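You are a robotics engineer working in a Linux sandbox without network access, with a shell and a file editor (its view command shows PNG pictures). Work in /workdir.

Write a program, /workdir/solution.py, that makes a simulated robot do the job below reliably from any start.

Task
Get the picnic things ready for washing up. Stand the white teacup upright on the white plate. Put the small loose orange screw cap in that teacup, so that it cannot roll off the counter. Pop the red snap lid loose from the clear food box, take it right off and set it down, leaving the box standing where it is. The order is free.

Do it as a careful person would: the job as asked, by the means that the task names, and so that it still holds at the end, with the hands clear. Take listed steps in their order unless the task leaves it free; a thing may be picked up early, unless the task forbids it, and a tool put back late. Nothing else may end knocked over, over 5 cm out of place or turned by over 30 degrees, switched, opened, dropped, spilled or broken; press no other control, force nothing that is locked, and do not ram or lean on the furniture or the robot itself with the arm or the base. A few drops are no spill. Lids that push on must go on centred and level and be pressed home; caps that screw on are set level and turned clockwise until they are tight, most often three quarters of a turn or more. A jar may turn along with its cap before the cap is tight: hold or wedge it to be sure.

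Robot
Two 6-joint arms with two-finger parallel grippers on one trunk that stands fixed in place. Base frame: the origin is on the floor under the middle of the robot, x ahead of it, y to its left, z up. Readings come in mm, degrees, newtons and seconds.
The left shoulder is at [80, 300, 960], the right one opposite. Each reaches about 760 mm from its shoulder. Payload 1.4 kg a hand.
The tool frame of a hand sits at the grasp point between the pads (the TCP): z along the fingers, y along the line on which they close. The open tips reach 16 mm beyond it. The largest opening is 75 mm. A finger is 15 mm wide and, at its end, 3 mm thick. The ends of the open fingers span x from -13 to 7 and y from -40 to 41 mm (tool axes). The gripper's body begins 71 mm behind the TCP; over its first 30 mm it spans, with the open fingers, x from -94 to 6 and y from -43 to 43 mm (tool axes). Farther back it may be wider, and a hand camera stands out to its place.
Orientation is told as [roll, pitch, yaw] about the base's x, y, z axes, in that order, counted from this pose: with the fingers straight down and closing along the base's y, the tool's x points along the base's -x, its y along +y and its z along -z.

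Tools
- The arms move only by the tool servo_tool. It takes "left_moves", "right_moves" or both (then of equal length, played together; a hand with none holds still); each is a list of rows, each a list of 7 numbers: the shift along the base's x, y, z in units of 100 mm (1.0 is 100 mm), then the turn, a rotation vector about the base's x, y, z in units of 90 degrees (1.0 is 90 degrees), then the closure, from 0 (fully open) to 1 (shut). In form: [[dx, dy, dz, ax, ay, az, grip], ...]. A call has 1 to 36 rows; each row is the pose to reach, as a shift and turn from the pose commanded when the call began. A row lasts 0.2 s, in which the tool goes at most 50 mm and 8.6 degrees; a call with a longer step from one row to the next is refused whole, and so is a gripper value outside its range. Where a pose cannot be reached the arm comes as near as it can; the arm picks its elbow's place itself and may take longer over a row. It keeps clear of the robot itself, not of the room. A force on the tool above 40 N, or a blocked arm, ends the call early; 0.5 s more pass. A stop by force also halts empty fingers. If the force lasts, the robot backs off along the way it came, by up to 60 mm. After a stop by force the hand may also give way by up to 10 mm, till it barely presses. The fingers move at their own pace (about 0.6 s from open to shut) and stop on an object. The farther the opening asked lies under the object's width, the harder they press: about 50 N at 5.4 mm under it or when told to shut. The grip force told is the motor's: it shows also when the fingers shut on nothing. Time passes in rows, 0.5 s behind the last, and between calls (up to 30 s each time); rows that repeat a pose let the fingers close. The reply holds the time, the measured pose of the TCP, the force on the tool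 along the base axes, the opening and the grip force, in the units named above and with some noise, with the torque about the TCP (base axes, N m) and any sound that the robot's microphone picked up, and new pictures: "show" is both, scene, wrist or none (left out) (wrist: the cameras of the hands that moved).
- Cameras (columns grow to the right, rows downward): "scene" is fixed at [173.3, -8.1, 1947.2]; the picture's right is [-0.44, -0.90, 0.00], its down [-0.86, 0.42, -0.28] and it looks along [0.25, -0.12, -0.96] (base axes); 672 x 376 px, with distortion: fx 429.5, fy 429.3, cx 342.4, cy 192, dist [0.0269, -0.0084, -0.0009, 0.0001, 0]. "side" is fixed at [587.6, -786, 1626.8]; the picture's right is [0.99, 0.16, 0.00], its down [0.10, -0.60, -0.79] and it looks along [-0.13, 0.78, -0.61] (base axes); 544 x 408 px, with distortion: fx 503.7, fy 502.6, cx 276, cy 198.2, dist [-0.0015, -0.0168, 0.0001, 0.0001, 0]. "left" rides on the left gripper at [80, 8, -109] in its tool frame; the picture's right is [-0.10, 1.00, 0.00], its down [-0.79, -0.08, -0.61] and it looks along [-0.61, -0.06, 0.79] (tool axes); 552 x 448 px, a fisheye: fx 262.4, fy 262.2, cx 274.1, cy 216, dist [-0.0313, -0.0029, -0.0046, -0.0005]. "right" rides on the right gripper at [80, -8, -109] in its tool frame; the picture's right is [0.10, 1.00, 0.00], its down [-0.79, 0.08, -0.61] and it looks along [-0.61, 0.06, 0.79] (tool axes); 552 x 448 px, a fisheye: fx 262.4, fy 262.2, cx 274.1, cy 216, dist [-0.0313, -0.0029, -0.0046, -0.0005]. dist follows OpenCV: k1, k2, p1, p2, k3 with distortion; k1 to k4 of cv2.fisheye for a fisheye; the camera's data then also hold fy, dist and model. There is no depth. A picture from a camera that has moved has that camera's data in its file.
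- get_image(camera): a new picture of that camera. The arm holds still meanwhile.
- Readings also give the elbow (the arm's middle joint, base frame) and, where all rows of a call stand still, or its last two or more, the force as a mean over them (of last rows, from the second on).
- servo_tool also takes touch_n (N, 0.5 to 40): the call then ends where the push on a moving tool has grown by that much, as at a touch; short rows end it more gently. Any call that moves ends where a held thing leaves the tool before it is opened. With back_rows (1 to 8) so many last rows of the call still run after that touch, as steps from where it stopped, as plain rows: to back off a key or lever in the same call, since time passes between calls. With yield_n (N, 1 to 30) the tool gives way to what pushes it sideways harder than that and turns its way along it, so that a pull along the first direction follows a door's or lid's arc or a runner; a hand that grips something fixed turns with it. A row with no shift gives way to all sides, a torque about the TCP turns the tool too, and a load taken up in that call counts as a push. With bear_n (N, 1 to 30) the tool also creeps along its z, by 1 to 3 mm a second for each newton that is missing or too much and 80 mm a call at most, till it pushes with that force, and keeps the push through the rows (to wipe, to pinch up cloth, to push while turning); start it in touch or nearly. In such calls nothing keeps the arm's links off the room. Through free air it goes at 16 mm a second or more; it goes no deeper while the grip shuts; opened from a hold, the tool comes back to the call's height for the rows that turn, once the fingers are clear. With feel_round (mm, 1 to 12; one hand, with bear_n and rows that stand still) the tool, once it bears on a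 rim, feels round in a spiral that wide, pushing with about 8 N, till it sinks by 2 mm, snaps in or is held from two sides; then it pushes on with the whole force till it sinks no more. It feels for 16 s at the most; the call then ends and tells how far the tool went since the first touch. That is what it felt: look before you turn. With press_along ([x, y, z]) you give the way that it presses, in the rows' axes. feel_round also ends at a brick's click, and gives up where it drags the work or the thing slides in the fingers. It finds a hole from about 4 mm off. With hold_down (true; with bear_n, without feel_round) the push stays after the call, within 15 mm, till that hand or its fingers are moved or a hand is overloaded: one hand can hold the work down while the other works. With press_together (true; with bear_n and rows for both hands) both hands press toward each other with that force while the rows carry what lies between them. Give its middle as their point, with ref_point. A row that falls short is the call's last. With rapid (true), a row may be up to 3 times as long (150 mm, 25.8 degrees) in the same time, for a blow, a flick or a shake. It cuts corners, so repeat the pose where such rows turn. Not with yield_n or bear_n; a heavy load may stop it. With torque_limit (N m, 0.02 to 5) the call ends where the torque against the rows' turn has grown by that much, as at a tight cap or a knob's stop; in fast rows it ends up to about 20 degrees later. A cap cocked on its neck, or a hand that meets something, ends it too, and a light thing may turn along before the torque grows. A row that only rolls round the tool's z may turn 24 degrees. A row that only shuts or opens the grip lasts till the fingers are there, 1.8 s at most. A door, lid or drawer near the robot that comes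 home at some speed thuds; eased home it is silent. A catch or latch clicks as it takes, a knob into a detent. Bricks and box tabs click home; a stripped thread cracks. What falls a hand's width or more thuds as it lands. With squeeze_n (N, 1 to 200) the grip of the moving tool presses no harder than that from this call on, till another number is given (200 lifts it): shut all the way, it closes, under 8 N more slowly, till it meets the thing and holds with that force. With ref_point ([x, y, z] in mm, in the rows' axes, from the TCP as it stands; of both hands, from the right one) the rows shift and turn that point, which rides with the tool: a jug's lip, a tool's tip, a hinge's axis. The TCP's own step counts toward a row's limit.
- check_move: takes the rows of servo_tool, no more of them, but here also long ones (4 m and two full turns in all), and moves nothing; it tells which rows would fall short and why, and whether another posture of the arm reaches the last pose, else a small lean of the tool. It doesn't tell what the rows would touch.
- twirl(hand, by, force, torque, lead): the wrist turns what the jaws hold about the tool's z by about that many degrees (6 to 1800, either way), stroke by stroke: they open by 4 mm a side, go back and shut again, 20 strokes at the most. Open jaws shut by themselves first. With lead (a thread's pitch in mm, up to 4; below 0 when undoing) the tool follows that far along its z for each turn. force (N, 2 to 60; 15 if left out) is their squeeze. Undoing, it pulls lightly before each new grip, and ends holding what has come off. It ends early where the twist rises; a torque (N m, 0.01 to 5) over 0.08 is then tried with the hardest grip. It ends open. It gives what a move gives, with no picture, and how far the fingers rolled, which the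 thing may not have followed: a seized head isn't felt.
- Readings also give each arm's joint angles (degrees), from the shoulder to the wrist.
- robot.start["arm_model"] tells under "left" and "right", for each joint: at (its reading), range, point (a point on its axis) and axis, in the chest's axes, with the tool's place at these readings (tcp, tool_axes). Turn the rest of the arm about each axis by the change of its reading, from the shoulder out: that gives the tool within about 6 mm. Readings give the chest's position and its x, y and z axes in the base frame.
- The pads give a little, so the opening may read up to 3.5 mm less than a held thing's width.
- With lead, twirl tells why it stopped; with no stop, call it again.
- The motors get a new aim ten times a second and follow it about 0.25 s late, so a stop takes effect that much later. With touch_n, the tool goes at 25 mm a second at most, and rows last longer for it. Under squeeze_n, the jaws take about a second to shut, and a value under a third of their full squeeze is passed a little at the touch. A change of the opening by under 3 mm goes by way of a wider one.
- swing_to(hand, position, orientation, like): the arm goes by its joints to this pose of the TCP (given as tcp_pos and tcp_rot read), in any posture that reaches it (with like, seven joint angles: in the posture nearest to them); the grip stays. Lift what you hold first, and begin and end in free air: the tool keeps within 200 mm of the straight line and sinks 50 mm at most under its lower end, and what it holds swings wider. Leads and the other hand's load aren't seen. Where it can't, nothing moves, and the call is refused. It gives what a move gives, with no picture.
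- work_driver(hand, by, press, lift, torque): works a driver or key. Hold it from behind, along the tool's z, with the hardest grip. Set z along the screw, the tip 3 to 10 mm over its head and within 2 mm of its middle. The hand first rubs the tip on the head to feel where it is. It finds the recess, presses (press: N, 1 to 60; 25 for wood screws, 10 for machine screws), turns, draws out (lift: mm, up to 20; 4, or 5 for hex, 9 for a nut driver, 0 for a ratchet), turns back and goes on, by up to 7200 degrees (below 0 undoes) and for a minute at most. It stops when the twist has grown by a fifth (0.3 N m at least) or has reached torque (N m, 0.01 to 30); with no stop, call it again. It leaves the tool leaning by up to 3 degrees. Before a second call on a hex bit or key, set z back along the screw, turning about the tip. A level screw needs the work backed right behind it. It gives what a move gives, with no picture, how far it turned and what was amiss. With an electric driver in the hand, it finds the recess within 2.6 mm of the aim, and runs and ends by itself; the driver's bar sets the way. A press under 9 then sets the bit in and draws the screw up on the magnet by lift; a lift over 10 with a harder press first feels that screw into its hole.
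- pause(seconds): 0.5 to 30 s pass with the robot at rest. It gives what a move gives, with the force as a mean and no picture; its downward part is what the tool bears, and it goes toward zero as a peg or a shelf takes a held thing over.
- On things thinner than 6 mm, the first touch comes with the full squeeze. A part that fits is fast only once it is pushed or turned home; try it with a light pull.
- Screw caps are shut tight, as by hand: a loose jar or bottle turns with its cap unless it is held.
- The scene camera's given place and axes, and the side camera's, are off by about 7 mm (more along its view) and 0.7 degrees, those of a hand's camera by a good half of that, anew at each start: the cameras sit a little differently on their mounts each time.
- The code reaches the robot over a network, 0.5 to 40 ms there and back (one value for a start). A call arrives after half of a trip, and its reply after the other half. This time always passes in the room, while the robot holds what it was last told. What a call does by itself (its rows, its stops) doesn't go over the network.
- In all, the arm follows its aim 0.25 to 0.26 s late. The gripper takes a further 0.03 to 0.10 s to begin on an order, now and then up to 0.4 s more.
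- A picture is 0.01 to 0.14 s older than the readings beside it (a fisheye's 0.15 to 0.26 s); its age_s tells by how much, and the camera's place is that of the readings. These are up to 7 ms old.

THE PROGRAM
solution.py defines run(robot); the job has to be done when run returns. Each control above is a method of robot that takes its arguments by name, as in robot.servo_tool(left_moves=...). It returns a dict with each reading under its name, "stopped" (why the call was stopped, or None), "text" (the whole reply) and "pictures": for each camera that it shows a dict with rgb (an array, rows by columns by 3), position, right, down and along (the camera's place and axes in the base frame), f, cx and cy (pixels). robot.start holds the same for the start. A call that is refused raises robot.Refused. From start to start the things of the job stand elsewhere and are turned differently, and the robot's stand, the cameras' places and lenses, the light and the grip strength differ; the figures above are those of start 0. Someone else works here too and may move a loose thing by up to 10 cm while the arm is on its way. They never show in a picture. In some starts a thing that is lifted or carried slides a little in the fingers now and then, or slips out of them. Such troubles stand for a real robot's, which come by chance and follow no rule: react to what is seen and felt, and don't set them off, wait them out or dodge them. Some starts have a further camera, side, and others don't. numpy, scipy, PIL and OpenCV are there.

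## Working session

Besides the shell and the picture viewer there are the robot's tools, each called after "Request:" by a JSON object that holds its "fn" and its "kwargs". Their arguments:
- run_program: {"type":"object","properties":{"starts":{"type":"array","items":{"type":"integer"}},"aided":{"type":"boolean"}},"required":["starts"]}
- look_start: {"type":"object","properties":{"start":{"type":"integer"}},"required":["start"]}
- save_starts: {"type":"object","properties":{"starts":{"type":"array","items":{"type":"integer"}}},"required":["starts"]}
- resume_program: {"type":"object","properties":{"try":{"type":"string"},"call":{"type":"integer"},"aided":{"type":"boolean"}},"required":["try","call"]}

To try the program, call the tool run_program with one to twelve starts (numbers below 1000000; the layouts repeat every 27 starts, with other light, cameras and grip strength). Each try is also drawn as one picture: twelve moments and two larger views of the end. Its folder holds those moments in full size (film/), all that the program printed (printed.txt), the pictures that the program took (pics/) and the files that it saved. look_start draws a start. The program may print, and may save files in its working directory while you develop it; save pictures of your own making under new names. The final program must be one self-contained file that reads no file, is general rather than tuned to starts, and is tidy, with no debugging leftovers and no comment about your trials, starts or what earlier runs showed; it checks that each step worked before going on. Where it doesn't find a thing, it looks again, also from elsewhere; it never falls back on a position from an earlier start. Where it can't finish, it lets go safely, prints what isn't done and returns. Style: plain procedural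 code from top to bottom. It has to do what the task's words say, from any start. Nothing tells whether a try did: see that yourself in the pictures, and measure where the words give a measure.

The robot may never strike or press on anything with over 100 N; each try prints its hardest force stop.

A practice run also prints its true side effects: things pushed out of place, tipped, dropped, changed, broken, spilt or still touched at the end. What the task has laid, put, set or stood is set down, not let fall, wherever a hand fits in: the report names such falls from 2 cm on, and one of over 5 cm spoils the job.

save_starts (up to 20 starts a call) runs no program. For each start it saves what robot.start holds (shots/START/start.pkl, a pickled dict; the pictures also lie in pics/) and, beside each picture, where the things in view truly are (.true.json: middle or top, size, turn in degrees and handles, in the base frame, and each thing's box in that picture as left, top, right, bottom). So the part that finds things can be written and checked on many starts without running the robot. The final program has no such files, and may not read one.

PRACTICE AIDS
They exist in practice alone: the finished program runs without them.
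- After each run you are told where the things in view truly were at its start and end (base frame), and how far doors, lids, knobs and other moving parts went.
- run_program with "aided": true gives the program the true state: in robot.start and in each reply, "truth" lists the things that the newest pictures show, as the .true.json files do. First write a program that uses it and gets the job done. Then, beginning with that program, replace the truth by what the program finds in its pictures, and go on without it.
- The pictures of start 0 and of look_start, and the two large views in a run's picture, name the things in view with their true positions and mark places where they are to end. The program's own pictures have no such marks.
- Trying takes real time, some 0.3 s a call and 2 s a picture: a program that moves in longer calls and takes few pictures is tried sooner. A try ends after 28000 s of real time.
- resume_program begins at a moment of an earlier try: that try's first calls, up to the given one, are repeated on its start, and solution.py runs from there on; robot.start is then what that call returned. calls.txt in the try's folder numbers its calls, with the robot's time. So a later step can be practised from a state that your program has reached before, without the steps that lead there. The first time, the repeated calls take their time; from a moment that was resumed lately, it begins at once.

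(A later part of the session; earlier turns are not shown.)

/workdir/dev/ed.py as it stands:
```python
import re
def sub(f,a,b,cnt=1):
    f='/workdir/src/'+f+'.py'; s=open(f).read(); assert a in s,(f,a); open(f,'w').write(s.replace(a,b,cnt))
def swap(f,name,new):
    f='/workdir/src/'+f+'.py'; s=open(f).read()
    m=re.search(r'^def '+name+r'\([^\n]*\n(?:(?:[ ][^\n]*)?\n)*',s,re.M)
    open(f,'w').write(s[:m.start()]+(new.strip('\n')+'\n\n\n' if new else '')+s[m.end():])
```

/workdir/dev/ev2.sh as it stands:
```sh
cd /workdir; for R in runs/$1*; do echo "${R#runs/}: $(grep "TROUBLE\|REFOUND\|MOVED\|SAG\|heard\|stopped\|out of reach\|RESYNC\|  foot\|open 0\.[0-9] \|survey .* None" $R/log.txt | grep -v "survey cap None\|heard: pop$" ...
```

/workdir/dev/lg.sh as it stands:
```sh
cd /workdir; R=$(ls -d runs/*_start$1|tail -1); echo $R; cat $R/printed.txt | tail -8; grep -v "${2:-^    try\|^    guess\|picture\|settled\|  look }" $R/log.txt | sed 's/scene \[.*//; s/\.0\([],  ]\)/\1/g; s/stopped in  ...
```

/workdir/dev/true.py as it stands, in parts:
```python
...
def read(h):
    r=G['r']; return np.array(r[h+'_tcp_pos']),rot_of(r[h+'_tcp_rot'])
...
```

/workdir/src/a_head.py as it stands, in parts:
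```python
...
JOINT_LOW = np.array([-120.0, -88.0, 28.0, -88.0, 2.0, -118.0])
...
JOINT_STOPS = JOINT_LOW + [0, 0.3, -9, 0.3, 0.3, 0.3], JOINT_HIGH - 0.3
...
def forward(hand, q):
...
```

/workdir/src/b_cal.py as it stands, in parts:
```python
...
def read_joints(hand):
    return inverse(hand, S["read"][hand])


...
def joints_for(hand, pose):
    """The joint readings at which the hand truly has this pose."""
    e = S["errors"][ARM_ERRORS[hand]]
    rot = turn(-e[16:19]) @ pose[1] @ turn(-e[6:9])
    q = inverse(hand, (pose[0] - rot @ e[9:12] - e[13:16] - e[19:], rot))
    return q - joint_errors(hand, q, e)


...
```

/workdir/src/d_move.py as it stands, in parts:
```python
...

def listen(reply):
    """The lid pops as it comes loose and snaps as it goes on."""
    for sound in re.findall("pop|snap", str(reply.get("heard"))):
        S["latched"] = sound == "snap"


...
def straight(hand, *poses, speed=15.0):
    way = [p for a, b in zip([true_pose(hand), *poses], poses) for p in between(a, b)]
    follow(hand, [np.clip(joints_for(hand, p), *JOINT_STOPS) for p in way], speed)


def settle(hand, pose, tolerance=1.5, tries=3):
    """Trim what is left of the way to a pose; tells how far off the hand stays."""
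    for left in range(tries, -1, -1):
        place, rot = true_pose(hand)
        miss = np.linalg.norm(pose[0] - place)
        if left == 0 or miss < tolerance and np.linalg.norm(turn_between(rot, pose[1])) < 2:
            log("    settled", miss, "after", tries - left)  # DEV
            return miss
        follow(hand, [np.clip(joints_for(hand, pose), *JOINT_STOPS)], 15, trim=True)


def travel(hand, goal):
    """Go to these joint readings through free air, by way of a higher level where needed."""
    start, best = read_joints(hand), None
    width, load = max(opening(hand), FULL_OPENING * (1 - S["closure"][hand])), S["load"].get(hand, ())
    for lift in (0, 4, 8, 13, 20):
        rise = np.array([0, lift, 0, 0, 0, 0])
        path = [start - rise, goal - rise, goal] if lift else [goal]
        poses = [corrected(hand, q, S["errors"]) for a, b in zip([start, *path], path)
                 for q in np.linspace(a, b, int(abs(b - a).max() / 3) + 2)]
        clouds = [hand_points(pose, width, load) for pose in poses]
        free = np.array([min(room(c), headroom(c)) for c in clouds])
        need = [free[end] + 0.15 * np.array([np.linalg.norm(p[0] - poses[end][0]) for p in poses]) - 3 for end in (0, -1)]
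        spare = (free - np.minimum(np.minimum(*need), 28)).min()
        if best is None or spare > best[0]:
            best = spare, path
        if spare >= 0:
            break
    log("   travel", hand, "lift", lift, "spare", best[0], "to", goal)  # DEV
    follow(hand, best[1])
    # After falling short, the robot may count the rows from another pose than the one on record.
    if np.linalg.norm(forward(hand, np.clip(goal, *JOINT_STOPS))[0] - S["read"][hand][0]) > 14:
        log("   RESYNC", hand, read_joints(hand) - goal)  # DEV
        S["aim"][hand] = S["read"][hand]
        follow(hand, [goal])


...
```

Request:
{"fn": "run_program", "kwargs": {"starts": [108,109,110,111,112,113,114,115,116,117,118,119], "aided": true}}

```text
start 108: the program ran to its end; ended at 154 s after 102 calls; force stops 0; side effects: none; picture: runs/053_start108/film.png
truly, at the start (base frame, mm): teacup middle [444.0, 112.0, 945.0], turned -178.0 degrees; side plate middle [620.0, -10.0, 924.0], turned -90.0 degrees; orange bottle cap middle [481.0, -83.0, 922.0], turned 51.0 degrees; food box middle [580.0, -250.0, 944.0], turned -90.0 degrees; blue snack bag middle [482.0, 606.0, 940.0], turned 166.0 degrees; lid middle [580.0, -250.0, 973.0], turned -90.0 degrees; towel drawer middle [629.0, 399.0, 783.0], slid to -0.0 (shut 0.0, open 450.0)
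truly, at the end (base frame, mm): teacup middle [616.0, -6.0, 951.0], turned 139.0 degrees; side plate middle [620.0, -10.0, 924.0], turned -90.0 degrees; orange bottle cap middle [623.0, -9.0, 935.0], turned 21.0 degrees; food box middle [578.0, -244.0, 944.0], turned -91.0 degrees; blue snack bag middle [482.0, 606.0, 940.0], turned 166.0 degrees; lid middle [468.0, -163.0, 927.0], turned -91.0 degrees
truly, parts that move: towel drawer slides from 0 (shut) to 450 (open) mm: -0 at the start, -0 to -0 on the way, -0 at the end; kettle switch turns from 0 (shut) to 14 (open) degrees: 0 at the start, 0 to 0 on the way, 0 at the end; kettle lid turns from 0 (shut) to 82 (open) degrees: -0 at the start, -0 to -0 on the way, -0 at the end; kitchen scale tare button slides from 0 (shut) to 2 (open) mm: -0 at the start, -0 to -0 on the way, -0 at the end; toaster browning dial turns from 0 (shut) to 250 (open) degrees: 100 at the start, 100 to 100 on the way, 100 at the end; toaster cancel button slides from 0 (shut) to 2 (open) mm: -0 at the start, -0 to -0 on the way, -0 at the end

start 109: the program ran to its end; ended at 158 s after 105 calls; force stops 0; side effects: none; picture: runs/053_start109/film.png
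truly, at the start (base frame, mm): teacup middle [494.0, 277.0, 945.0], turned 148.0 degrees; side plate middle [620.0, -10.0, 924.0], turned -90.0 degrees; orange bottle cap middle [471.0, -185.0, 922.0], turned 104.0 degrees; food box middle [580.0, -250.0, 944.0], turned -90.0 degrees; blue snack bag middle [482.0, 606.0, 940.0], turned 166.0 degrees; lid middle [580.0, -250.0, 973.0], turned -90.0 degrees; towel drawer middle [629.0, 399.0, 783.0], slid to -0.0 (shut 0.0, open 450.0)
truly, at the end (base frame, mm): teacup middle [608.0, 0.0, 951.0], turned 105.0 degrees; side plate middle [620.0, -10.0, 924.0], turned -90.0 degrees; orange bottle cap middle [606.0, -7.0, 935.0], turned 104.0 degrees; food box middle [582.0, -248.0, 944.0], turned -89.0 degrees; blue snack bag middle [482.0, 606.0, 940.0], turned 166.0 degrees; lid middle [469.0, -231.0, 927.0], turned -89.0 degrees
truly, parts that move: towel drawer slides from 0 (shut) to 450 (open) mm: -0 at the start, -0 to -0 on the way, -0 at the end; kettle switch turns from 0 (shut) to 14 (open) degrees: 0 at the start, 0 to 0 on the way, 0 at the end; kettle lid turns from 0 (shut) to 82 (open) degrees: -0 at the start, -0 to -0 on the way, -0 at the end; kitchen scale tare button slides from 0 (shut) to 2 (open) mm: -0 at the start, -0 to -0 on the way, -0 at the end; toaster browning dial turns from 0 (shut) to 250 (open) degrees: 100 at the start, 100 to 100 on the way, 100 at the end; toaster cancel button slides from 0 (shut) to 2 (open) mm: -0 at the start, -0 to -0 on the way, -0 at the end

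start 110: the program ran to its end; ended at 157 s after 102 calls; force stops 0; side effects: none; picture: runs/053_start110/film.png
truly, at the start (base frame, mm): teacup middle [500.0, 328.0, 945.0], turned 72.0 degrees; side plate middle [620.0, 90.0, 924.0], turned -90.0 degrees; orange bottle cap middle [479.0, -137.0, 922.0], turned 24.0 degrees; food box middle [580.0, -150.0, 944.0], turned -90.0 degrees; blue snack bag middle [482.0, 706.0, 940.0], turned 166.0 degrees
truly, at the end (base frame, mm): teacup middle [642.0, 88.0, 951.0], turned 18.0 degrees; side plate middle [620.0, 90.0, 924.0], turned -90.0 degrees; orange bottle cap middle [629.0, 80.0, 941.0], turned 66.0 degrees; food box middle [580.0, -142.0, 944.0], turned -93.0 degrees; blue snack bag middle [482.0, 706.0, 940.0], turned 166.0 degrees; lid middle [463.0, -138.0, 927.0], turned -90.0 degrees
truly, parts that move: kettle switch turns from 0 (shut) to 14 (open) degrees: 0 at the start, 0 to 0 on the way, 0 at the end; kettle lid turns from 0 (shut) to 82 (open) degrees: -0 at the start, -0 to -0 on the way, -0 at the end; kitchen scale tare button slides from 0 (shut) to 2 (open) mm: -0 at the start, -0 to -0 on the way, -0 at the end; towel drawer slides from 0 (shut) to 450 (open) mm: -0 at the start, -0 to -0 on the way, -0 at the end; toaster browning dial turns from 0 (shut) to 250 (open) degrees: 100 at the start, 100 to 100 on the way, 100 at the end; toaster cancel button slides from 0 (shut) to 2 (open) mm: -0 at the start, -0 to -0 on the way, -0 at the end

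start 111: the program ran to its end; ended at 149 s after 97 calls; force stops 0; side effects: none; picture: runs/053_start111/film.png
truly, at the start (base frame, mm): teacup middle [607.0, 277.0, 945.0], turned 9.0 degrees; side plate middle [540.0, 109.0, 924.0], turned 91.0 degrees; orange bottle cap middle [496.0, -64.0, 922.0], turned -62.0 degrees; food box middle [580.0, -200.0, 944.0], turned -90.0 degrees; blue snack bag middle [482.0, 656.0, 940.0], turned 166.0 degrees; towel drawer middle [629.0, 449.0, 783.0], slid to -0.0 (shut 0.0, open 450.0); lid middle [580.0, -200.0, 973.0], turned -90.0 degrees
truly, at the end (base frame, mm): teacup middle [549.0, 112.0, 951.0], turned 6.0 degrees; side plate middle [540.0, 109.0, 924.0], turned 91.0 degrees; orange bottle cap middle [544.0, 107.0, 935.0], turned -33.0 degrees; food box middle [583.0, -197.0, 944.0], turned -92.0 degrees; blue snack bag middle [482.0, 656.0, 940.0], turned 166.0 degrees; lid middle [461.0, -171.0, 927.0], turned -91.0 degrees
truly, parts that move: towel drawer slides from 0 (shut) to 450 (open) mm: -0 at the start, -0 to -0 on the way, -0 at the end; kettle switch turns from 0 (shut) to 14 (open) degrees: 0 at the start, 0 to 0 on the way, 0 at the end; kitchen scale tare button slides from 0 (shut) to 2 (open) mm: -0 at the start, -0 to -0 on the way, -0 at the end; kettle lid turns from 0 (shut) to 82 (open) degrees: -0 at the start, -0 to -0 on the way, -0 at the end; toaster cancel button slides from 0 (shut) to 2 (open) mm: -0 at the start, -0 to -0 on the way, -0 at the end; toaster browning dial turns from 0 (shut) to 250 (open) degrees: 100 at the start, 100 to 100 on the way, 100 at the end

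start 112: the program ran to its end; ended at 148 s after 99 calls; force stops 0; side effects: none; picture: runs/053_start112/film.png
truly, at the start (base frame, mm): teacup middle [522.0, 211.0, 945.0], turned -142.0 degrees; side plate middle [558.0, 15.0, 924.0], turned -82.0 degrees; orange bottle cap middle [464.0, -189.0, 922.0], turned 20.0 degrees; food box middle [580.0, -250.0, 944.0], turned -90.0 degrees; blue snack bag middle [482.0, 606.0, 940.0], turned 166.0 degrees; lid middle [580.0, -250.0, 973.0], turned -90.0 degrees; towel drawer middle [629.0, 399.0, 783.0], slid to -0.0 (shut 0.0, open 450.0)
truly, at the end (base frame, mm): teacup middle [549.0, 10.0, 951.0], turned -143.0 degrees; side plate middle [558.0, 15.0, 924.0], turned -82.0 degrees; orange bottle cap middle [553.0, 19.0, 935.0], turned 63.0 degrees; food box middle [581.0, -243.0, 944.0], turned -92.0 degrees; blue snack bag middle [482.0, 606.0, 940.0], turned 166.0 degrees; lid middle [469.0, -215.0, 927.0], turned -91.0 degrees
truly, parts that move: towel drawer slides from 0 (shut) to 450 (open) mm: -0 at the start, -0 to -0 on the way, -0 at the end; kettle switch turns from 0 (shut) to 14 (open) degrees: 0 at the start, 0 to 0 on the way, 0 at the end; kettle lid turns from 0 (shut) to 82 (open) degrees: -0 at the start, -0 to -0 on the way, -0 at the end; kitchen scale tare button slides from 0 (shut) to 2 (open) mm: -0 at the start, -0 to -0 on the way, -0 at the end; toaster browning dial turns from 0 (shut) to 250 (open) degrees: 100 at the start, 100 to 100 on the way, 100 at the end; toaster cancel button slides from 0 (shut) to 2 (open) mm: -0 at the start, -0 to -0 on the way, -0 at the end

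start 113: the program ran to its end; ended at 247 s after 157 calls; force stops 3, the hardest at 40 N; side effects: none; picture: runs/053_start113/film.png
truly, at the start (base frame, mm): teacup middle [578.0, 220.0, 945.0], turned -60.0 degrees; side plate middle [629.0, -100.0, 924.0], turned 94.0 degrees; orange bottle cap middle [499.0, -262.0, 922.0], turned 114.0 degrees; food box middle [580.0, -300.0, 944.0], turned -90.0 degrees; blue snack bag middle [482.0, 556.0, 940.0], turned 166.0 degrees; lid middle [580.0, -300.0, 973.0], turned -90.0 degrees; towel drawer middle [629.0, 349.0, 783.0], slid to -0.0 (shut 0.0, open 450.0)
truly, at the end (base frame, mm): teacup middle [627.0, -111.0, 951.0], turned -97.0 degrees; side plate middle [629.0, -100.0, 924.0], turned 94.0 degrees; orange bottle cap middle [632.0, -97.0, 935.0], turned 120.0 degrees; food box middle [592.0, -296.0, 944.0], turned -89.0 degrees; blue snack bag middle [482.0, 556.0, 940.0], turned 166.0 degrees; lid middle [472.0, -298.0, 927.0], turned -92.0 degrees
truly, parts that move: towel drawer slides from 0 (shut) to 450 (open) mm: -0 at the start, -0 to -0 on the way, -0 at the end; kitchen scale tare button slides from 0 (shut) to 2 (open) mm: -0 at the start, -0 to -0 on the way, -0 at the end; kettle switch turns from 0 (shut) to 14 (open) degrees: 0 at the start, 0 to 0 on the way, 0 at the end; kettle lid turns from 0 (shut) to 82 (open) degrees: -0 at the start, -0 to -0 on the way, -0 at the end; toaster cancel button slides from 0 (shut) to 2 (open) mm: -0 at the start, -0 to -0 on the way, -0 at the end; toaster browning dial turns from 0 (shut) to 250 (open) degrees: 100 at the start, 100 to 100 on the way, 100 at the end
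Trouble: the left arm was stopped: stopped in row 3 (left hand): the force on the tool passed its limit at 40 N (the readings are from after the stop); the commanded pose is now the measured one.
Trouble: the left arm was stopped: stopped in row 1 (left hand): the force on the tool passed its limit at 40 N (the readings are from after the stop); the commanded pose is now the measured one.
Trouble: the left arm was stopped: stopped in row 11 (left hand): the force on the tool passed its limit at 40 N (the readings are from after the stop); the commanded pose is now the measured one.
Trouble: the cup has slid down in the fingers.

start 114: the program ran to its end; ended at 180 s after 117 calls; force stops 0; side effects: none; picture: runs/053_start114/film.png
truly, at the start (base frame, mm): teacup middle [476.0, 152.0, 945.0], turned 160.0 degrees; side plate middle [639.0, -99.0, 924.0], turned 179.0 degrees; orange bottle cap middle [497.0, -252.0, 922.0], turned -13.0 degrees; food box middle [580.0, -300.0, 944.0], turned -90.0 degrees; blue snack bag middle [482.0, 556.0, 940.0], turned 166.0 degrees; lid middle [580.0, -300.0, 973.0], turned -90.0 degrees; towel drawer middle [629.0, 349.0, 783.0], slid to -0.0 (shut 0.0, open 450.0)
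truly, at the end (base frame, mm): teacup middle [635.0, -92.0, 951.0], turned 122.0 degrees; side plate middle [639.0, -99.0, 924.0], turned 179.0 degrees; orange bottle cap middle [644.0, -99.0, 935.0], turned -2.0 degrees; food box middle [581.0, -297.0, 944.0], turned -88.0 degrees; blue snack bag middle [482.0, 556.0, 940.0], turned 166.0 degrees; lid middle [471.0, -339.0, 927.0], turned -87.0 degrees
truly, parts that move: towel drawer slides from 0 (shut) to 450 (open) mm: -0 at the start, -0 to -0 on the way, -0 at the end; kitchen scale tare button slides from 0 (shut) to 2 (open) mm: -0 at the start, -0 to -0 on the way, -0 at the end; kettle switch turns from 0 (shut) to 14 (open) degrees: 0 at the start, 0 to 0 on the way, 0 at the end; kettle lid turns from 0 (shut) to 82 (open) degrees: -0 at the start, -0 to -0 on the way, -0 at the end; toaster browning dial turns from 0 (shut) to 250 (open) degrees: 100 at the start, 100 to 100 on the way, 100 at the end; toaster cancel button slides from 0 (shut) to 2 (open) mm: -0 at the start, -0 to -0 on the way, -0 at the end

start 115: the program ran to its end; ended at 152 s after 102 calls; force stops 0; side effects: none; picture: runs/053_start115/film.png
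truly, at the start (base frame, mm): teacup middle [520.0, 261.0, 945.0], turned 80.0 degrees; side plate middle [497.0, 22.0, 924.0], turned 67.0 degrees; orange bottle cap middle [458.0, -195.0, 922.0], turned -107.0 degrees; food box middle [580.0, -250.0, 944.0], turned -90.0 degrees; blue snack bag middle [482.0, 606.0, 940.0], turned 166.0 degrees; lid middle [580.0, -250.0, 973.0], turned -90.0 degrees; towel drawer middle [629.0, 399.0, 783.0], slid to -0.0 (shut 0.0, open 450.0)
truly, at the end (base frame, mm): teacup middle [500.0, 30.0, 951.0], turned 29.0 degrees; side plate middle [497.0, 22.0, 924.0], turned 67.0 degrees; orange bottle cap middle [487.0, 31.0, 935.0], turned -119.0 degrees; food box middle [580.0, -246.0, 944.0], turned -90.0 degrees; blue snack bag middle [482.0, 606.0, 940.0], turned 166.0 degrees; lid middle [462.0, -241.0, 927.0], turned -89.0 degrees
truly, parts that move: towel drawer slides from 0 (shut) to 450 (open) mm: -0 at the start, -0 to -0 on the way, -0 at the end; kettle switch turns from 0 (shut) to 14 (open) degrees: 0 at the start, 0 to 0 on the way, 0 at the end; kettle lid turns from 0 (shut) to 82 (open) degrees: -0 at the start, -0 to -0 on the way, -0 at the end; kitchen scale tare button slides from 0 (shut) to 2 (open) mm: -0 at the start, -0 to -0 on the way, -0 at the end; toaster cancel button slides from 0 (shut) to 2 (open) mm: -0 at the start, -0 to -0 on the way, -0 at the end; toaster browning dial turns from 0 (shut) to 250 (open) degrees: 100 at the start, 100 to 100 on the way, 100 at the end

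start 116: the program ran to its end; ended at 151 s after 102 calls; force stops 0; side effects: none; picture: runs/053_start116/film.png
truly, at the start (base frame, mm): teacup middle [558.0, 203.0, 945.0], turned -124.0 degrees; side plate middle [640.0, -42.0, 924.0], turned 173.0 degrees; orange bottle cap middle [455.0, -73.0, 922.0], turned -125.0 degrees; food box middle [580.0, -250.0, 944.0], turned -90.0 degrees; blue snack bag middle [482.0, 606.0, 940.0], turned 166.0 degrees; lid middle [580.0, -250.0, 973.0], turned -90.0 degrees; towel drawer middle [629.0, 399.0, 783.0], slid to -0.0 (shut 0.0, open 450.0)
truly, at the end (base frame, mm): teacup middle [625.0, -46.0, 951.0], turned -130.0 degrees; side plate middle [640.0, -42.0, 924.0], turned 173.0 degrees; orange bottle cap middle [640.0, -38.0, 935.0], turned -100.0 degrees; food box middle [581.0, -247.0, 944.0], turned -89.0 degrees; blue snack bag middle [482.0, 606.0, 940.0], turned 166.0 degrees; lid middle [467.0, -262.0, 927.0], turned -88.0 degrees
truly, parts that move: towel drawer slides from 0 (shut) to 450 (open) mm: -0 at the start, -0 to -0 on the way, -0 at the end; kettle switch turns from 0 (shut) to 14 (open) degrees: 0 at the start, 0 to 0 on the way, 0 at the end; kettle lid turns from 0 (shut) to 82 (open) degrees: -0 at the start, -0 to -0 on the way, -0 at the end; kitchen scale tare button slides from 0 (shut) to 2 (open) mm: -0 at the start, -0 to -0 on the way, -0 at the end; toaster browning dial turns from 0 (shut) to 250 (open) degrees: 100 at the start, 100 to 100 on the way, 100 at the end; toaster cancel button slides from 0 (shut) to 2 (open) mm: -0 at the start, -0 to -0 on the way, -0 at the end

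start 117: the program ran to its end; ended at 178 s after 117 calls; force stops 0; side effects: none; picture: runs/053_start117/film.png
truly, at the start (base frame, mm): teacup middle [517.0, 234.0, 945.0], turned 60.0 degrees; side plate middle [620.0, -10.0, 924.0], turned -90.0 degrees; orange bottle cap middle [491.0, -219.0, 922.0], turned -141.0 degrees; food box middle [580.0, -250.0, 944.0], turned -90.0 degrees; blue snack bag middle [482.0, 606.0, 940.0], turned 166.0 degrees; lid middle [580.0, -250.0, 973.0], turned -90.0 degrees; towel drawer middle [629.0, 399.0, 783.0], slid to -0.0 (shut 0.0, open 450.0)
truly, at the end (base frame, mm): teacup middle [628.0, -5.0, 951.0], turned 31.0 degrees; side plate middle [620.0, -10.0, 924.0], turned -90.0 degrees; orange bottle cap middle [618.0, -9.0, 935.0], turned -113.0 degrees; food box middle [582.0, -245.0, 944.0], turned -92.0 degrees; blue snack bag middle [482.0, 606.0, 940.0], turned 166.0 degrees; lid middle [464.0, -190.0, 927.0], turned -92.0 degrees
truly, parts that move: towel drawer slides from 0 (shut) to 450 (open) mm: -0 at the start, -0 to -0 on the way, -0 at the end; kitchen scale tare button slides from 0 (shut) to 2 (open) mm: -0 at the start, -0 to -0 on the way, -0 at the end; kettle switch turns from 0 (shut) to 14 (open) degrees: 0 at the start, 0 to 0 on the way, 0 at the end; kettle lid turns from 0 (shut) to 82 (open) degrees: -0 at the start, -0 to -0 on the way, -0 at the end; toaster cancel button slides from 0 (shut) to 2 (open) mm: -0 at the start, -0 to -0 on the way, -0 at the end; toaster browning dial turns from 0 (shut) to 250 (open) degrees: 100 at the start, 100 to 100 on the way, 100 at the end

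start 118: the program ran to its end; ended at 178 s after 118 calls; force stops 0; side effects: none; picture: runs/053_start118/film.png
truly, at the start (base frame, mm): teacup middle [535.0, 225.0, 945.0], turned 12.0 degrees; side plate middle [620.0, -10.0, 924.0], turned -90.0 degrees; orange bottle cap middle [483.0, -238.0, 922.0], turned 53.0 degrees; food box middle [580.0, -250.0, 944.0], turned -90.0 degrees; blue snack bag middle [482.0, 606.0, 940.0], turned 166.0 degrees; lid middle [580.0, -250.0, 973.0], turned -90.0 degrees; towel drawer middle [629.0, 399.0, 783.0], slid to -0.0 (shut 0.0, open 450.0)
truly, at the end (base frame, mm): teacup middle [629.0, -16.0, 951.0], turned -26.0 degrees; side plate middle [620.0, -10.0, 924.0], turned -90.0 degrees; orange bottle cap middle [622.0, -16.0, 935.0], turned 80.0 degrees; food box middle [581.0, -244.0, 944.0], turned -91.0 degrees; blue snack bag middle [482.0, 606.0, 940.0], turned 166.0 degrees; lid middle [467.0, -257.0, 927.0], turned -91.0 degrees
truly, parts that move: towel drawer slides from 0 (shut) to 450 (open) mm: -0 at the start, -0 to -0 on the way, -0 at the end; kitchen scale tare button slides from 0 (shut) to 2 (open) mm: -0 at the start, -0 to -0 on the way, -0 at the end; kettle switch turns from 0 (shut) to 14 (open) degrees: 0 at the start, 0 to 0 on the way, 0 at the end; kettle lid turns from 0 (shut) to 82 (open) degrees: -0 at the start, -0 to -0 on the way, -0 at the end; toaster cancel button slides from 0 (shut) to 2 (open) mm: -0 at the start, -0 to -0 on the way, -0 at the end; toaster browning dial turns from 0 (shut) to 250 (open) degrees: 100 at the start, 100 to 100 on the way, 100 at the end

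start 119: the program ran to its end; ended at 152 s after 102 calls; force stops 0; side effects: none; picture: runs/053_start119/film.png
truly, at the start (base frame, mm): teacup middle [561.0, 267.0, 945.0], turned -157.0 degrees; side plate middle [620.0, 90.0, 924.0], turned -90.0 degrees; orange bottle cap middle [469.0, -92.0, 922.0], turned 110.0 degrees; food box middle [580.0, -150.0, 944.0], turned -90.0 degrees; blue snack bag middle [482.0, 706.0, 940.0], turned 166.0 degrees
truly, at the end (base frame, mm): teacup middle [611.0, 85.0, 951.0], turned -150.0 degrees; side plate middle [620.0, 90.0, 924.0], turned -90.0 degrees; orange bottle cap middle [627.0, 93.0, 935.0], turned 158.0 degrees; food box middle [581.0, -143.0, 944.0], turned -92.0 degrees; lid middle [463.0, -141.0, 927.0], turned -93.0 degrees
truly, parts that move: towel drawer slides from 0 (shut) to 450 (open) mm: -0 at the start, -0 to -0 on the way, -0 at the end; kettle switch turns from 0 (shut) to 14 (open) degrees: 0 at the start, 0 to 0 on the way, 0 at the end; kitchen scale tare button slides from 0 (shut) to 2 (open) mm: -0 at the start, -0 to -0 on the way, -0 at the end; kettle lid turns from 0 (shut) to 82 (open) degrees: -0 at the start, -0 to -0 on the way, -0 at the end; toaster browning dial turns from 0 (shut) to 250 (open) degrees: 100 at the start, 100 to 100 on the way, 100 at the end; toaster cancel button slides from 0 (shut) to 2 (open) mm: -0 at the start, -0 to -0 on the way, -0 at the end
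```

```bash
cd /workdir && sh dev/lg.sh 113 "^    try\|^    guess\|settled\|  look \|survey [pcb]" 215 | sed -n 6,135p | sed 's/box \[580, -300, 944\] -90 0 lid \[580, -300, 973\] -90 0//'
```

```text
   travel left lift 0 spare 72.4 to [42, 2, 91, 82, 90, 0]
      l t 3.2 [245.7, 462.8, 1027.9] open 74.9 F [-1, 0.1, -1]  
   travel right lift 0 spare 71.2 to [-42, 2, 91, 82, 90, 0]
      r t 5.8 [249.8, -476, 1024] open 75 F [0.3, 0, 1.1]  
    picture 1 scene
  orange 0.0
STATE {'cap': False, 'cup': np.False_, 'lid': False}
  found plate [631.1, -98.6, 914, 0]
  found cup [568.9, 233.5, 914, -60]
  found cap [500.7, -263.3, 914, 0]
CAP left {'left': 8, 'right': inf} {'left': None, 'right': 31}
PASS
   travel right lift 0 spare 3 to [5.3, 18, 85.1, 47.8, 88.3, -2.7]
      r t 11.2 [492.4, -266.7, 983.5] open 45.6 F [-0.7, -1.3, 0.5]  
    picture 2 right
    picture 3 scene
  check cap [501.6, -264.1, 914, 0] off [1, -0.8, 0, 0] share 100
  TRUE check cup [571.8, 230.8, 945] -60 0 plate [629, -100, 924] 94 0 cap [499, -262, 922] 114 0 
      r t 13.6 [496.6, -265.1, 951.6] open 45.6 F [-0.4, -0.5, 1.4]  
    picture 4 right
    picture 5 scene
  check cap [502.1, -263.9, 914, 0] off [0.5, 0.2, 0, 0] share 83
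  TRUE check cup [571.8, 230.8, 945] -60 0 plate [629, -100, 924] 94 0 cap [499, -262, 922] 114 0 
      r t 16 [499.5, -263.3, 930.4] open 45.6 F [-0.6, -0.8, 1.8]  
      r t 18.7 [499.6, -262.8, 930.4] open 25.2 F [1.1, 0, 2.7]  
      r t 20.3 [499.6, -264.3, 945.1] open 25.2 F [-0.2, -0.2, -1.5]  
   travel right lift 4 spare 2.1 to [39, 42.1, 53.2, 67.7, 89.3, -1.6]
      r t 23.6 [429.9, 1.3, 959.3] open 25.2 F [-0.4, -1.5, 1.1]  
    picture 6 right
      r t 26 [427.4, 1.5, 933.6] open 25.2 F [5.5, 5.6, 4.5]  
      r t 27.4 [427.5, 1.6, 933.5] open 46.3 F [3.4, 2.7, 1.5]  
      r t 29.3 [426.1, -3, 987.4] open 46.3 F [-5.7, -3.9, -3.2]  
   travel right lift 0 spare 15.4 to [-42, 2, 91, 82, 90, 0]
      r t 34 [251.7, -478.4, 1026.2] open 46.3 F [3.6, -1.7, 2.4]  
      r t 35 [248.7, -478.2, 1026.1] open 46.3 F [3.1, -1.9, 2.1]  
   travel left lift 0 spare 15.1 to [-39.2, 45.5, 37.9, 77.7, 90.5, 2.8]
      l t 39.5 [434.6, 14.6, 991.2] open 46 F [-7.7, 6, -5]  
      l t 40.7 [432.4, 2.1, 990.3] open 46 F [-5.7, 5.3, -3.5]  
    picture 7 left
    picture 8 scene
  check cap [428.2, 4.4, 914, 0] off [-1.8, 4.4, 0, 0] share 100
  TRUE check cup [571.8, 230.8, 945] -60 0 plate [629, -100, 924] 94 0 cap [428, 5, 922] 144 0 
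      l t 43.2 [425.7, 6.9, 947.4] open 46 F [5, -4.8, 1.9]  
    picture 9 left
    picture 10 scene
  check cap [428.2, 4.6, 914, 0] off [0, 0.2, 0, 0] share 100
  TRUE check cup [571.8, 230.8, 945] -60 0 plate [629, -100, 924] 94 0 cap [428, 5, 922] 144 0 
      l t 45.3 [427.8, 3.1, 931.2] open 46 F [4.5, -5.1, 2.4]  
      l t 48 [427.5, 3.6, 932] open 25.3 F [-1.3, 2.2, 0.3]  
      l t 49.4 [428.2, 4.2, 951.1] open 25.2 F [-5.6, 4.4, -2.5]  
  release 8 [568.2, 232.3, 1011.9] [576, 231.3, 947.9]
   travel left lift 4 spare 3 to [-8.1, 53.5, 14.3, 82.7, 89.9, 3.5]
      l t 53.4 [573.4, 229.6, 991.3] open 25.2 F [-12.7, 1.1, -8.8]  
   RESYNC left [-0, -1.6, 11.1, -7, -0.3, -0]
      l t 54.5 [585.6, 229.1, 974.2] open 25.2 F [-18.3, 2.5, -14.2] stopped in row 3 (left hand): the force on the tool passed its limit at 40 N (the readings are from after the stop); the commanded pose is now the
TROUBLE the left arm was stopped: stopped in row 3 (left hand): the force on the tool passed its limit at 40 N (the readings are from after the stop); the commanded pose is now the measured one
   travel left lift 8 spare 3 to [-39.9, 40.6, 52.7, 67.2, 89.8, 3.6]
      l t 55.2 [581, 230, 962.8] open 25.2 F [10.4, -1, 1.5] stopped in row 1 (left hand): the force on the tool passed its limit at 40 N (the readings are from after the stop); the commanded pose is now the measure
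TROUBLE the left arm was stopped: stopped in row 1 (left hand): the force on the tool passed its limit at 40 N (the readings are from after the stop); the commanded pose is now the measured one
      l t 56.8 [583.8, 229.6, 970.5] open 45.4 F [2.1, -0.3, 1.1]  stops so far: 2, the hardest at 40 N
      l t 59.4 [587.1, 229, 996.8] open 45.4 F [3.6, -0.3, -1.7] stopped in row 11 (left hand): the force on the tool passed its limit at 40 N (the readings are from after the stop); the commanded pose is now the me
TROUBLE the left arm was stopped: stopped in row 11 (left hand): the force on the tool passed its limit at 40 N (the readings are from after the stop); the commanded pose is now the measured one
   travel left lift 0 spare 0.6 to [42, 2, 91, 82, 90, 0]
      l t 63.6 [236.2, 465.4, 1045.6] open 45.4 F [3.5, 1.7, 2.7]  stops so far: 3, the hardest at 40 N
   RESYNC left [1.6, -1, -3.3, 3.4, 0.1, -1.9]
      l t 64.5 [240.9, 461.3, 1028.5] open 45.4 F [-0.1, 0.2, 1]  stops so far: 3, the hardest at 40 N
    picture 11 scene
  orange 544.5
STATE {'cap': True, 'cup': np.False_, 'lid': False}
  found plate [632.3, -99.5, 914, 0]
  found cup [570.8, 233.3, 914, -60]
CUP 26.3 left 12.6 23 1
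   travel left lift 0 spare 2.7 to [-1.7, 42.4, 37.7, 71.2, 88, 19.3]
      l t 69.2 [560.3, 270.3, 1016.1] open 32.4 F [-1.2, 0.5, 0.2]  stops so far: 3, the hardest at 40 N
    picture 12 left
    picture 13 scene
  check cup [570, 234.1, 914, -60] off [-0.9, 0.7, 0, 0] share 91
  TRUE check cup [571.8, 230.8, 945] -60 0 plate [629, -100, 924] 94 0 cap [578, 225, 929] 174 0 
      l t 71.1 [557.3, 270.5, 993.3] open 32.4 F [7.8, 0.4, 2.9]  stops so far: 3, the hardest at 40 N
    picture 14 left
    picture 15 scene
  check cup [568.7, 232.6, 914, -60] off [-1.3, -1.5, 0, 0] share 89
  TRUE check cup [571.8, 230.8, 945] -60 0 plate [629, -100, 924] 94 0 cap [578, 225, 929] 174 0 
      l t 73.6 [558.2, 269.6, 957.9] open 32.4 F [4.3, -0.9, 1]  stops so far: 3, the hardest at 40 N
      l t 74.6 [559.3, 271, 959.1] open 32.4 F [6.4, -1, 0.5]  stops so far: 3, the hardest at 40 N
      l t 76.7 [558.9, 272.2, 959] open 5 F [5.5, -0.4, 1.3]  stops so far: 3, the hardest at 40 N
      l t 79.1 [556.9, 272.2, 997.8] open 5 F [-6.4, -0.4, -4]  stops so far: 3, the hardest at 40 N
    picture 16 left
  SAG [0.1, 0, 3.1, 0, 0.1, -3.7] 85.7 [565.7, 234, 952.5]
  TRUE sag cup [570.7, 233.1, 985] -54 3 plate [629, -100, 924] 94 0 cap [579, 230, 968] -180 3 
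      l t 83.6 [470.2, 38.1, 996.9] open 5 F [0.9, -0.7, -1.5]  stops so far: 3, the hardest at 40 N
      l t 86.3 [468, 34.7, 958.9] open 5 F [5.9, -2.2, 3.8]  stops so far: 3, the hardest at 40 N
    picture 17 left
  TRUE down cup [449.2, 1.1, 946] -105 2 plate [629, -100, 924] 94 0 cap [451, -7, 930] 130 2 
      l t 88 [469.4, 34.2, 958.2] open 32.3 F [5.4, -2.8, 1.5]  stops so far: 3, the hardest at 40 N
      l t 89.9 [465.5, 35.5, 1009.8] open 32.3 F [-5.6, 3.2, -3.1]  stops so far: 3, the hardest at 40 N
    picture 18 left
  TRUE set cup [449.2, 1.1, 945] -105 0 plate [629, -100, 924] 94 0 cap [451, -7, 929] 130 0 
   travel left lift 0 spare 3 to [42, 2, 91, 82, 90, 0]
      l t 94.9 [243, 456.4, 1026.7] open 32.3 F [3.3, 2.4, 2]  stops so far: 3, the hardest at 40 N
      l t 95.6 [243, 456.4, 1026.7] open 32.3 F [2.9, 1.2, 0.9]  stops so far: 3, the hardest at 40 N
    picture 19 scene
  orange 450.0
STATE {'cap': True, 'cup': np.False_, 'lid': False}
  found plate [630.7, -99.4, 914, 0]
  found cup [450, 1.1, 914, -108]
CUP 48.3 right 37.7 47 1
   travel right lift 4 spare 3.8 to [45, 19.9, 82.3, 32.6, 78.5, -1.6]
      r t 101.3 [442.5, 0.4, 1047.9] open 32.7 F [-3.5, -3.7, -2]  stops so far: 3, the hardest at 40 N
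      r t 103.1 [435.8, 34.6, 1022.2] open 32.7 F [-1.2, -1.7, 0]  stops so far: 3, the hardest at 40 N
    picture 20 right
    picture 21 scene
  check cup [447.1, 1.5, 914, -108] off [-2.9, 0.5, 0, 0] share 64
  TRUE check cup [449.2, 1.1, 945] -105 0 plate [629, -100, 924] 94 0 cap [451, -7, 929] 130 0 
      r t 104.9 [428.7, 37.2, 1000.6] open 32.7 F [1.8, 1.7, 1.4]  stops so far: 3, the hardest at 40 N
    picture 22 right
    picture 23 scene
  check cup [446.3, 1.1, 914, -108] off [-0.9, -0.5, 0, 0] share 61
  TRUE check cup [449.2, 1.1, 945] -105 0 plate [629, -100, 924] 94 0 cap [451, -7, 929] 130 0 
      r t 107.8 [425.9, 36.9, 963.6] open 32.7 F [-0.2, 0, 0.8]  stops so far: 3, the hardest at 40 N
      r t 109.9 [425.2, 36.6, 961] open 6.9 F [-1.4, -0.8, -0.1]  stops so far: 3, the hardest at 40 N
      r t 112.5 [422.7, 34.1, 993.5] open 3.4 F [-0.1, -1.6, -4.5]  stops so far: 3, the hardest at 40 N
      r t 113.6 [424.7, 36.4, 1002.4] open 3.4 F [2.3, 3, -1.6]  stops so far: 3, the hardest at 40 N
    picture 24 right
  SAG [0.1, 5.1, -11.5, 0, 0.1, 2.3] 53.3 [444.8, 0.4, 953.7]
  TRUE sag cup [456, 9.5, 969] -90 5 plate [629, -100, 924] 94 0 cap [460, 12, 954] 127 5 
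TROUBLE the cup has slid down in the fingers
      r t 116.9 [427.9, 40.4, 977.4] open 3.4 F [1.5, 1.7, 1.7]  stops so far: 3, the hardest at 40 N
      r t 118.7 [427.9, 40.3, 977.5] open 23.3 F [-0.5, -0.1, -0.4]  stops so far: 3, the hardest at 40 N
      r t 121.5 [429, 40.3, 1047.2] open 23.3 F [-3.8, -4.1, -2.7]  stops so far: 3, the hardest at 40 N
```

View /workdir/runs/053_start113/film.png

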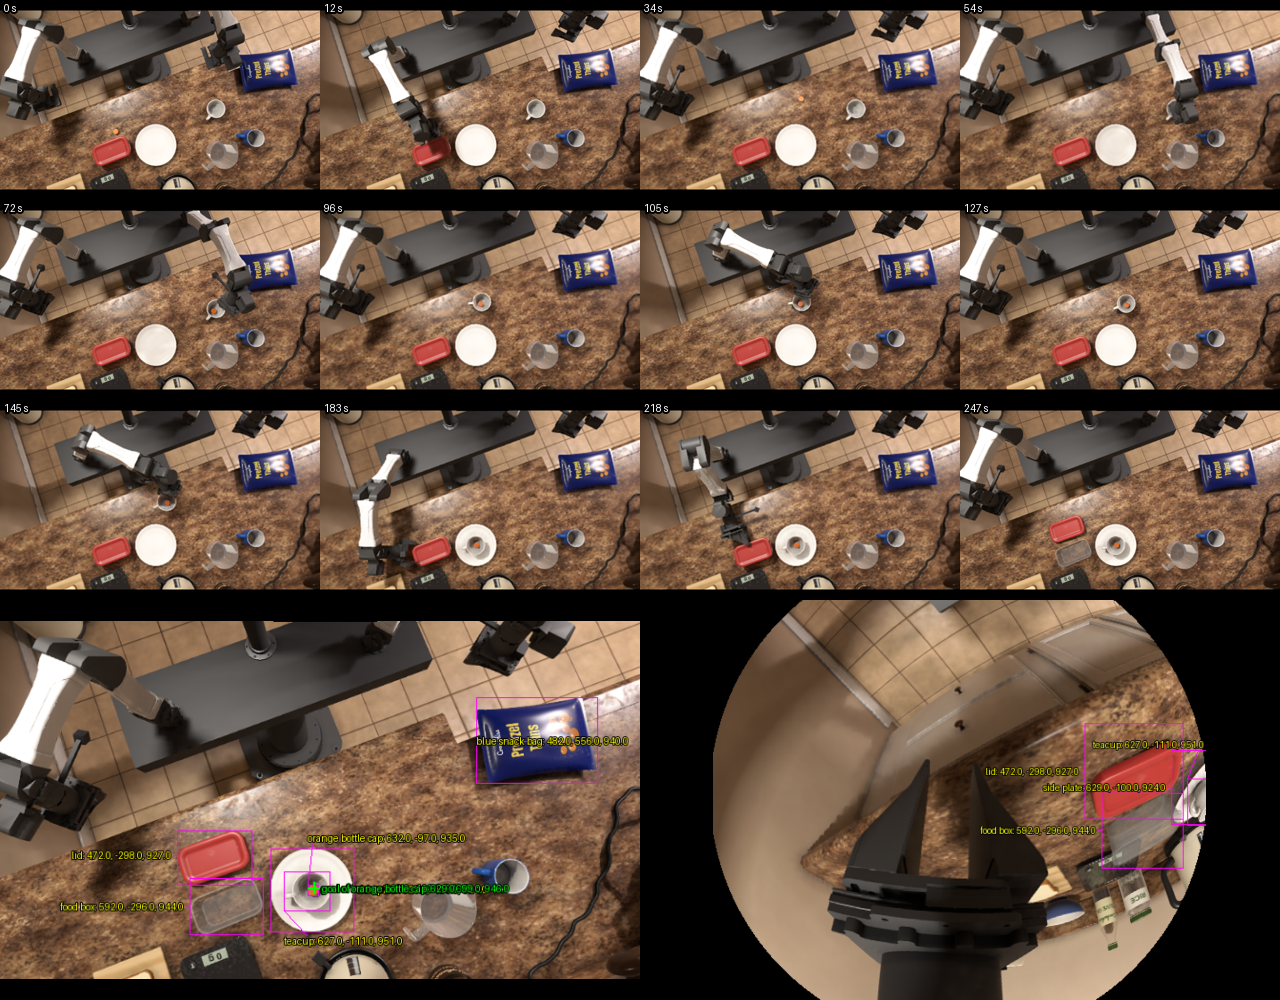

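```bash
cd /workdir && python3 - <<'E'
exec(open('dev/ed.py').read())
sub('d_move','''def listen(reply):''','''def reachable(q):
    """The nearest joint readings within the limits. A too straight elbow is bent without lowering the hand."""
    bend = max(JOINT_LOW[2] - q[2], 0)
    return np.clip(q + bend * np.array([0, -0.49, 1, -0.51, 0, 0]), *JOINT_STOPS)


def listen(reply):''')
sub('d_move','[np.clip(joints_for(hand, p), *JOINT_STOPS) for p in way]','[reachable(joints_for(hand, p)) for p in way]')
sub('d_move','[np.clip(joints_for(hand, pose), *JOINT_STOPS)], 15','[reachable(joints_for(hand, pose))], 15')
sub('d_move','start, best = read_joints(hand), None','start, goal, best = read_joints(hand), reachable(goal), None')
sub('d_move','forward(hand, np.clip(goal, *JOINT_STOPS))[0]','forward(hand, goal)[0]')
E
grep -n "JOINT_STOPS" src/*.py; sh dev/ev2.sh 053; grep -c RESYNC runs/05[023]*/log.txt | grep -v ":0"; grep -h RESYNC runs/05[023]*/log.txt | head -40
```

```text
src/a_head.py:37:JOINT_STOPS = JOINT_LOW + [0, 0.3, -9, 0.3, 0.3, 0.3], JOINT_HIGH - 0.3
src/d_move.py:80:    return np.clip(q + bend * np.array([0, -0.49, 1, -0.51, 0, 0]), *JOINT_STOPS)
src/d_move.py:124:    ran = send(hand, [forward(hand, q) for q in np.clip(rows, *JOINT_STOPS)])
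src/f_steps.py:303:    return send(hand, [forward(hand, np.clip(inverse(hand, rocked), *JOINT_STOPS))] * 2)
053_start108: SAG 1.2 43;foot 6 -1;
053_start109: SAG -0.1 43;foot 5 -1;
053_start110: SAG 1.3 63;foot 5 -1;
053_start111: SAG 4.2 79;foot 6 -1;
053_start112: SAG 0.4 49;foot 5 -1;
053_start113: RESYNC left [-0, -1.6, 11.1, -7, -0.3, -0];l t 54.5 [585.6, 229.1, 974.2] open 25.2 stopped in row 3 (left hand): the force on the tool passed its limit at 40 N (t;TROUBLE the left arm was stopped: stopped in row 3 (left hand): the force on the tool passed its limit at 40 N (the read;l t 55.2 [581, 230, 962.8] open 25.2 stopped in row 1 (left hand): the force on the tool passed its limit at 40 N (the r;TROUBLE the left arm was stopped: stopped in row 1 (left hand): the force on the tool passed its limit at 40 N (the read;l t 59.4 [587.1, 229, 996.8] open 45.4 stopped in row 11 (left hand): the force on the tool passed its limit at 40 N (th;TROUBLE the left arm was stopped: stopped in row 11 (left hand): the force on the tool passed its limit at 40 N (the rea;RESYNC left [1.6, -1, -3.3, 3.4, 0.1, -1.9];SAG 3.1 85;SAG -11.5 53;TROUBLE the cup has slid down in the fingers;SAG -0.5 54;r t 193.3 [568.8, -363.2, 951.2] open 66.1  heard: pop | stops so far: 3, the hardest at 40 N;foot 3 3;
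053_start114: SAG 0 39;r t 97.5 [658.2, -136.4, 968.9] open 32  right hand out of reach, approached as far as the arm can: row 1 (row 1: the ar;foot 6 0;
053_start115: SAG 2.7 82;foot 5 -1;
053_start116: SAG -0.1 42;l t 68.3 [652.9, -2.5, 972.7] open 31.6  left hand out of reach, approached as far as the arm can: row 1 (row 1: the arm;foot 5 -1;
053_start117: SAG 1.3 50;foot 5 -1;
053_start118: SAG 1.7 59;foot 6 0;
053_start119: SAG 1.4 47;foot 5 -1;
runs/053_start113/log.txt:2
   RESYNC left [-0.0, -1.6, 11.1, -7.0, -0.3, -0.0]
   RESYNC left [1.6, -1.0, -3.3, 3.4, 0.1, -1.9]
```

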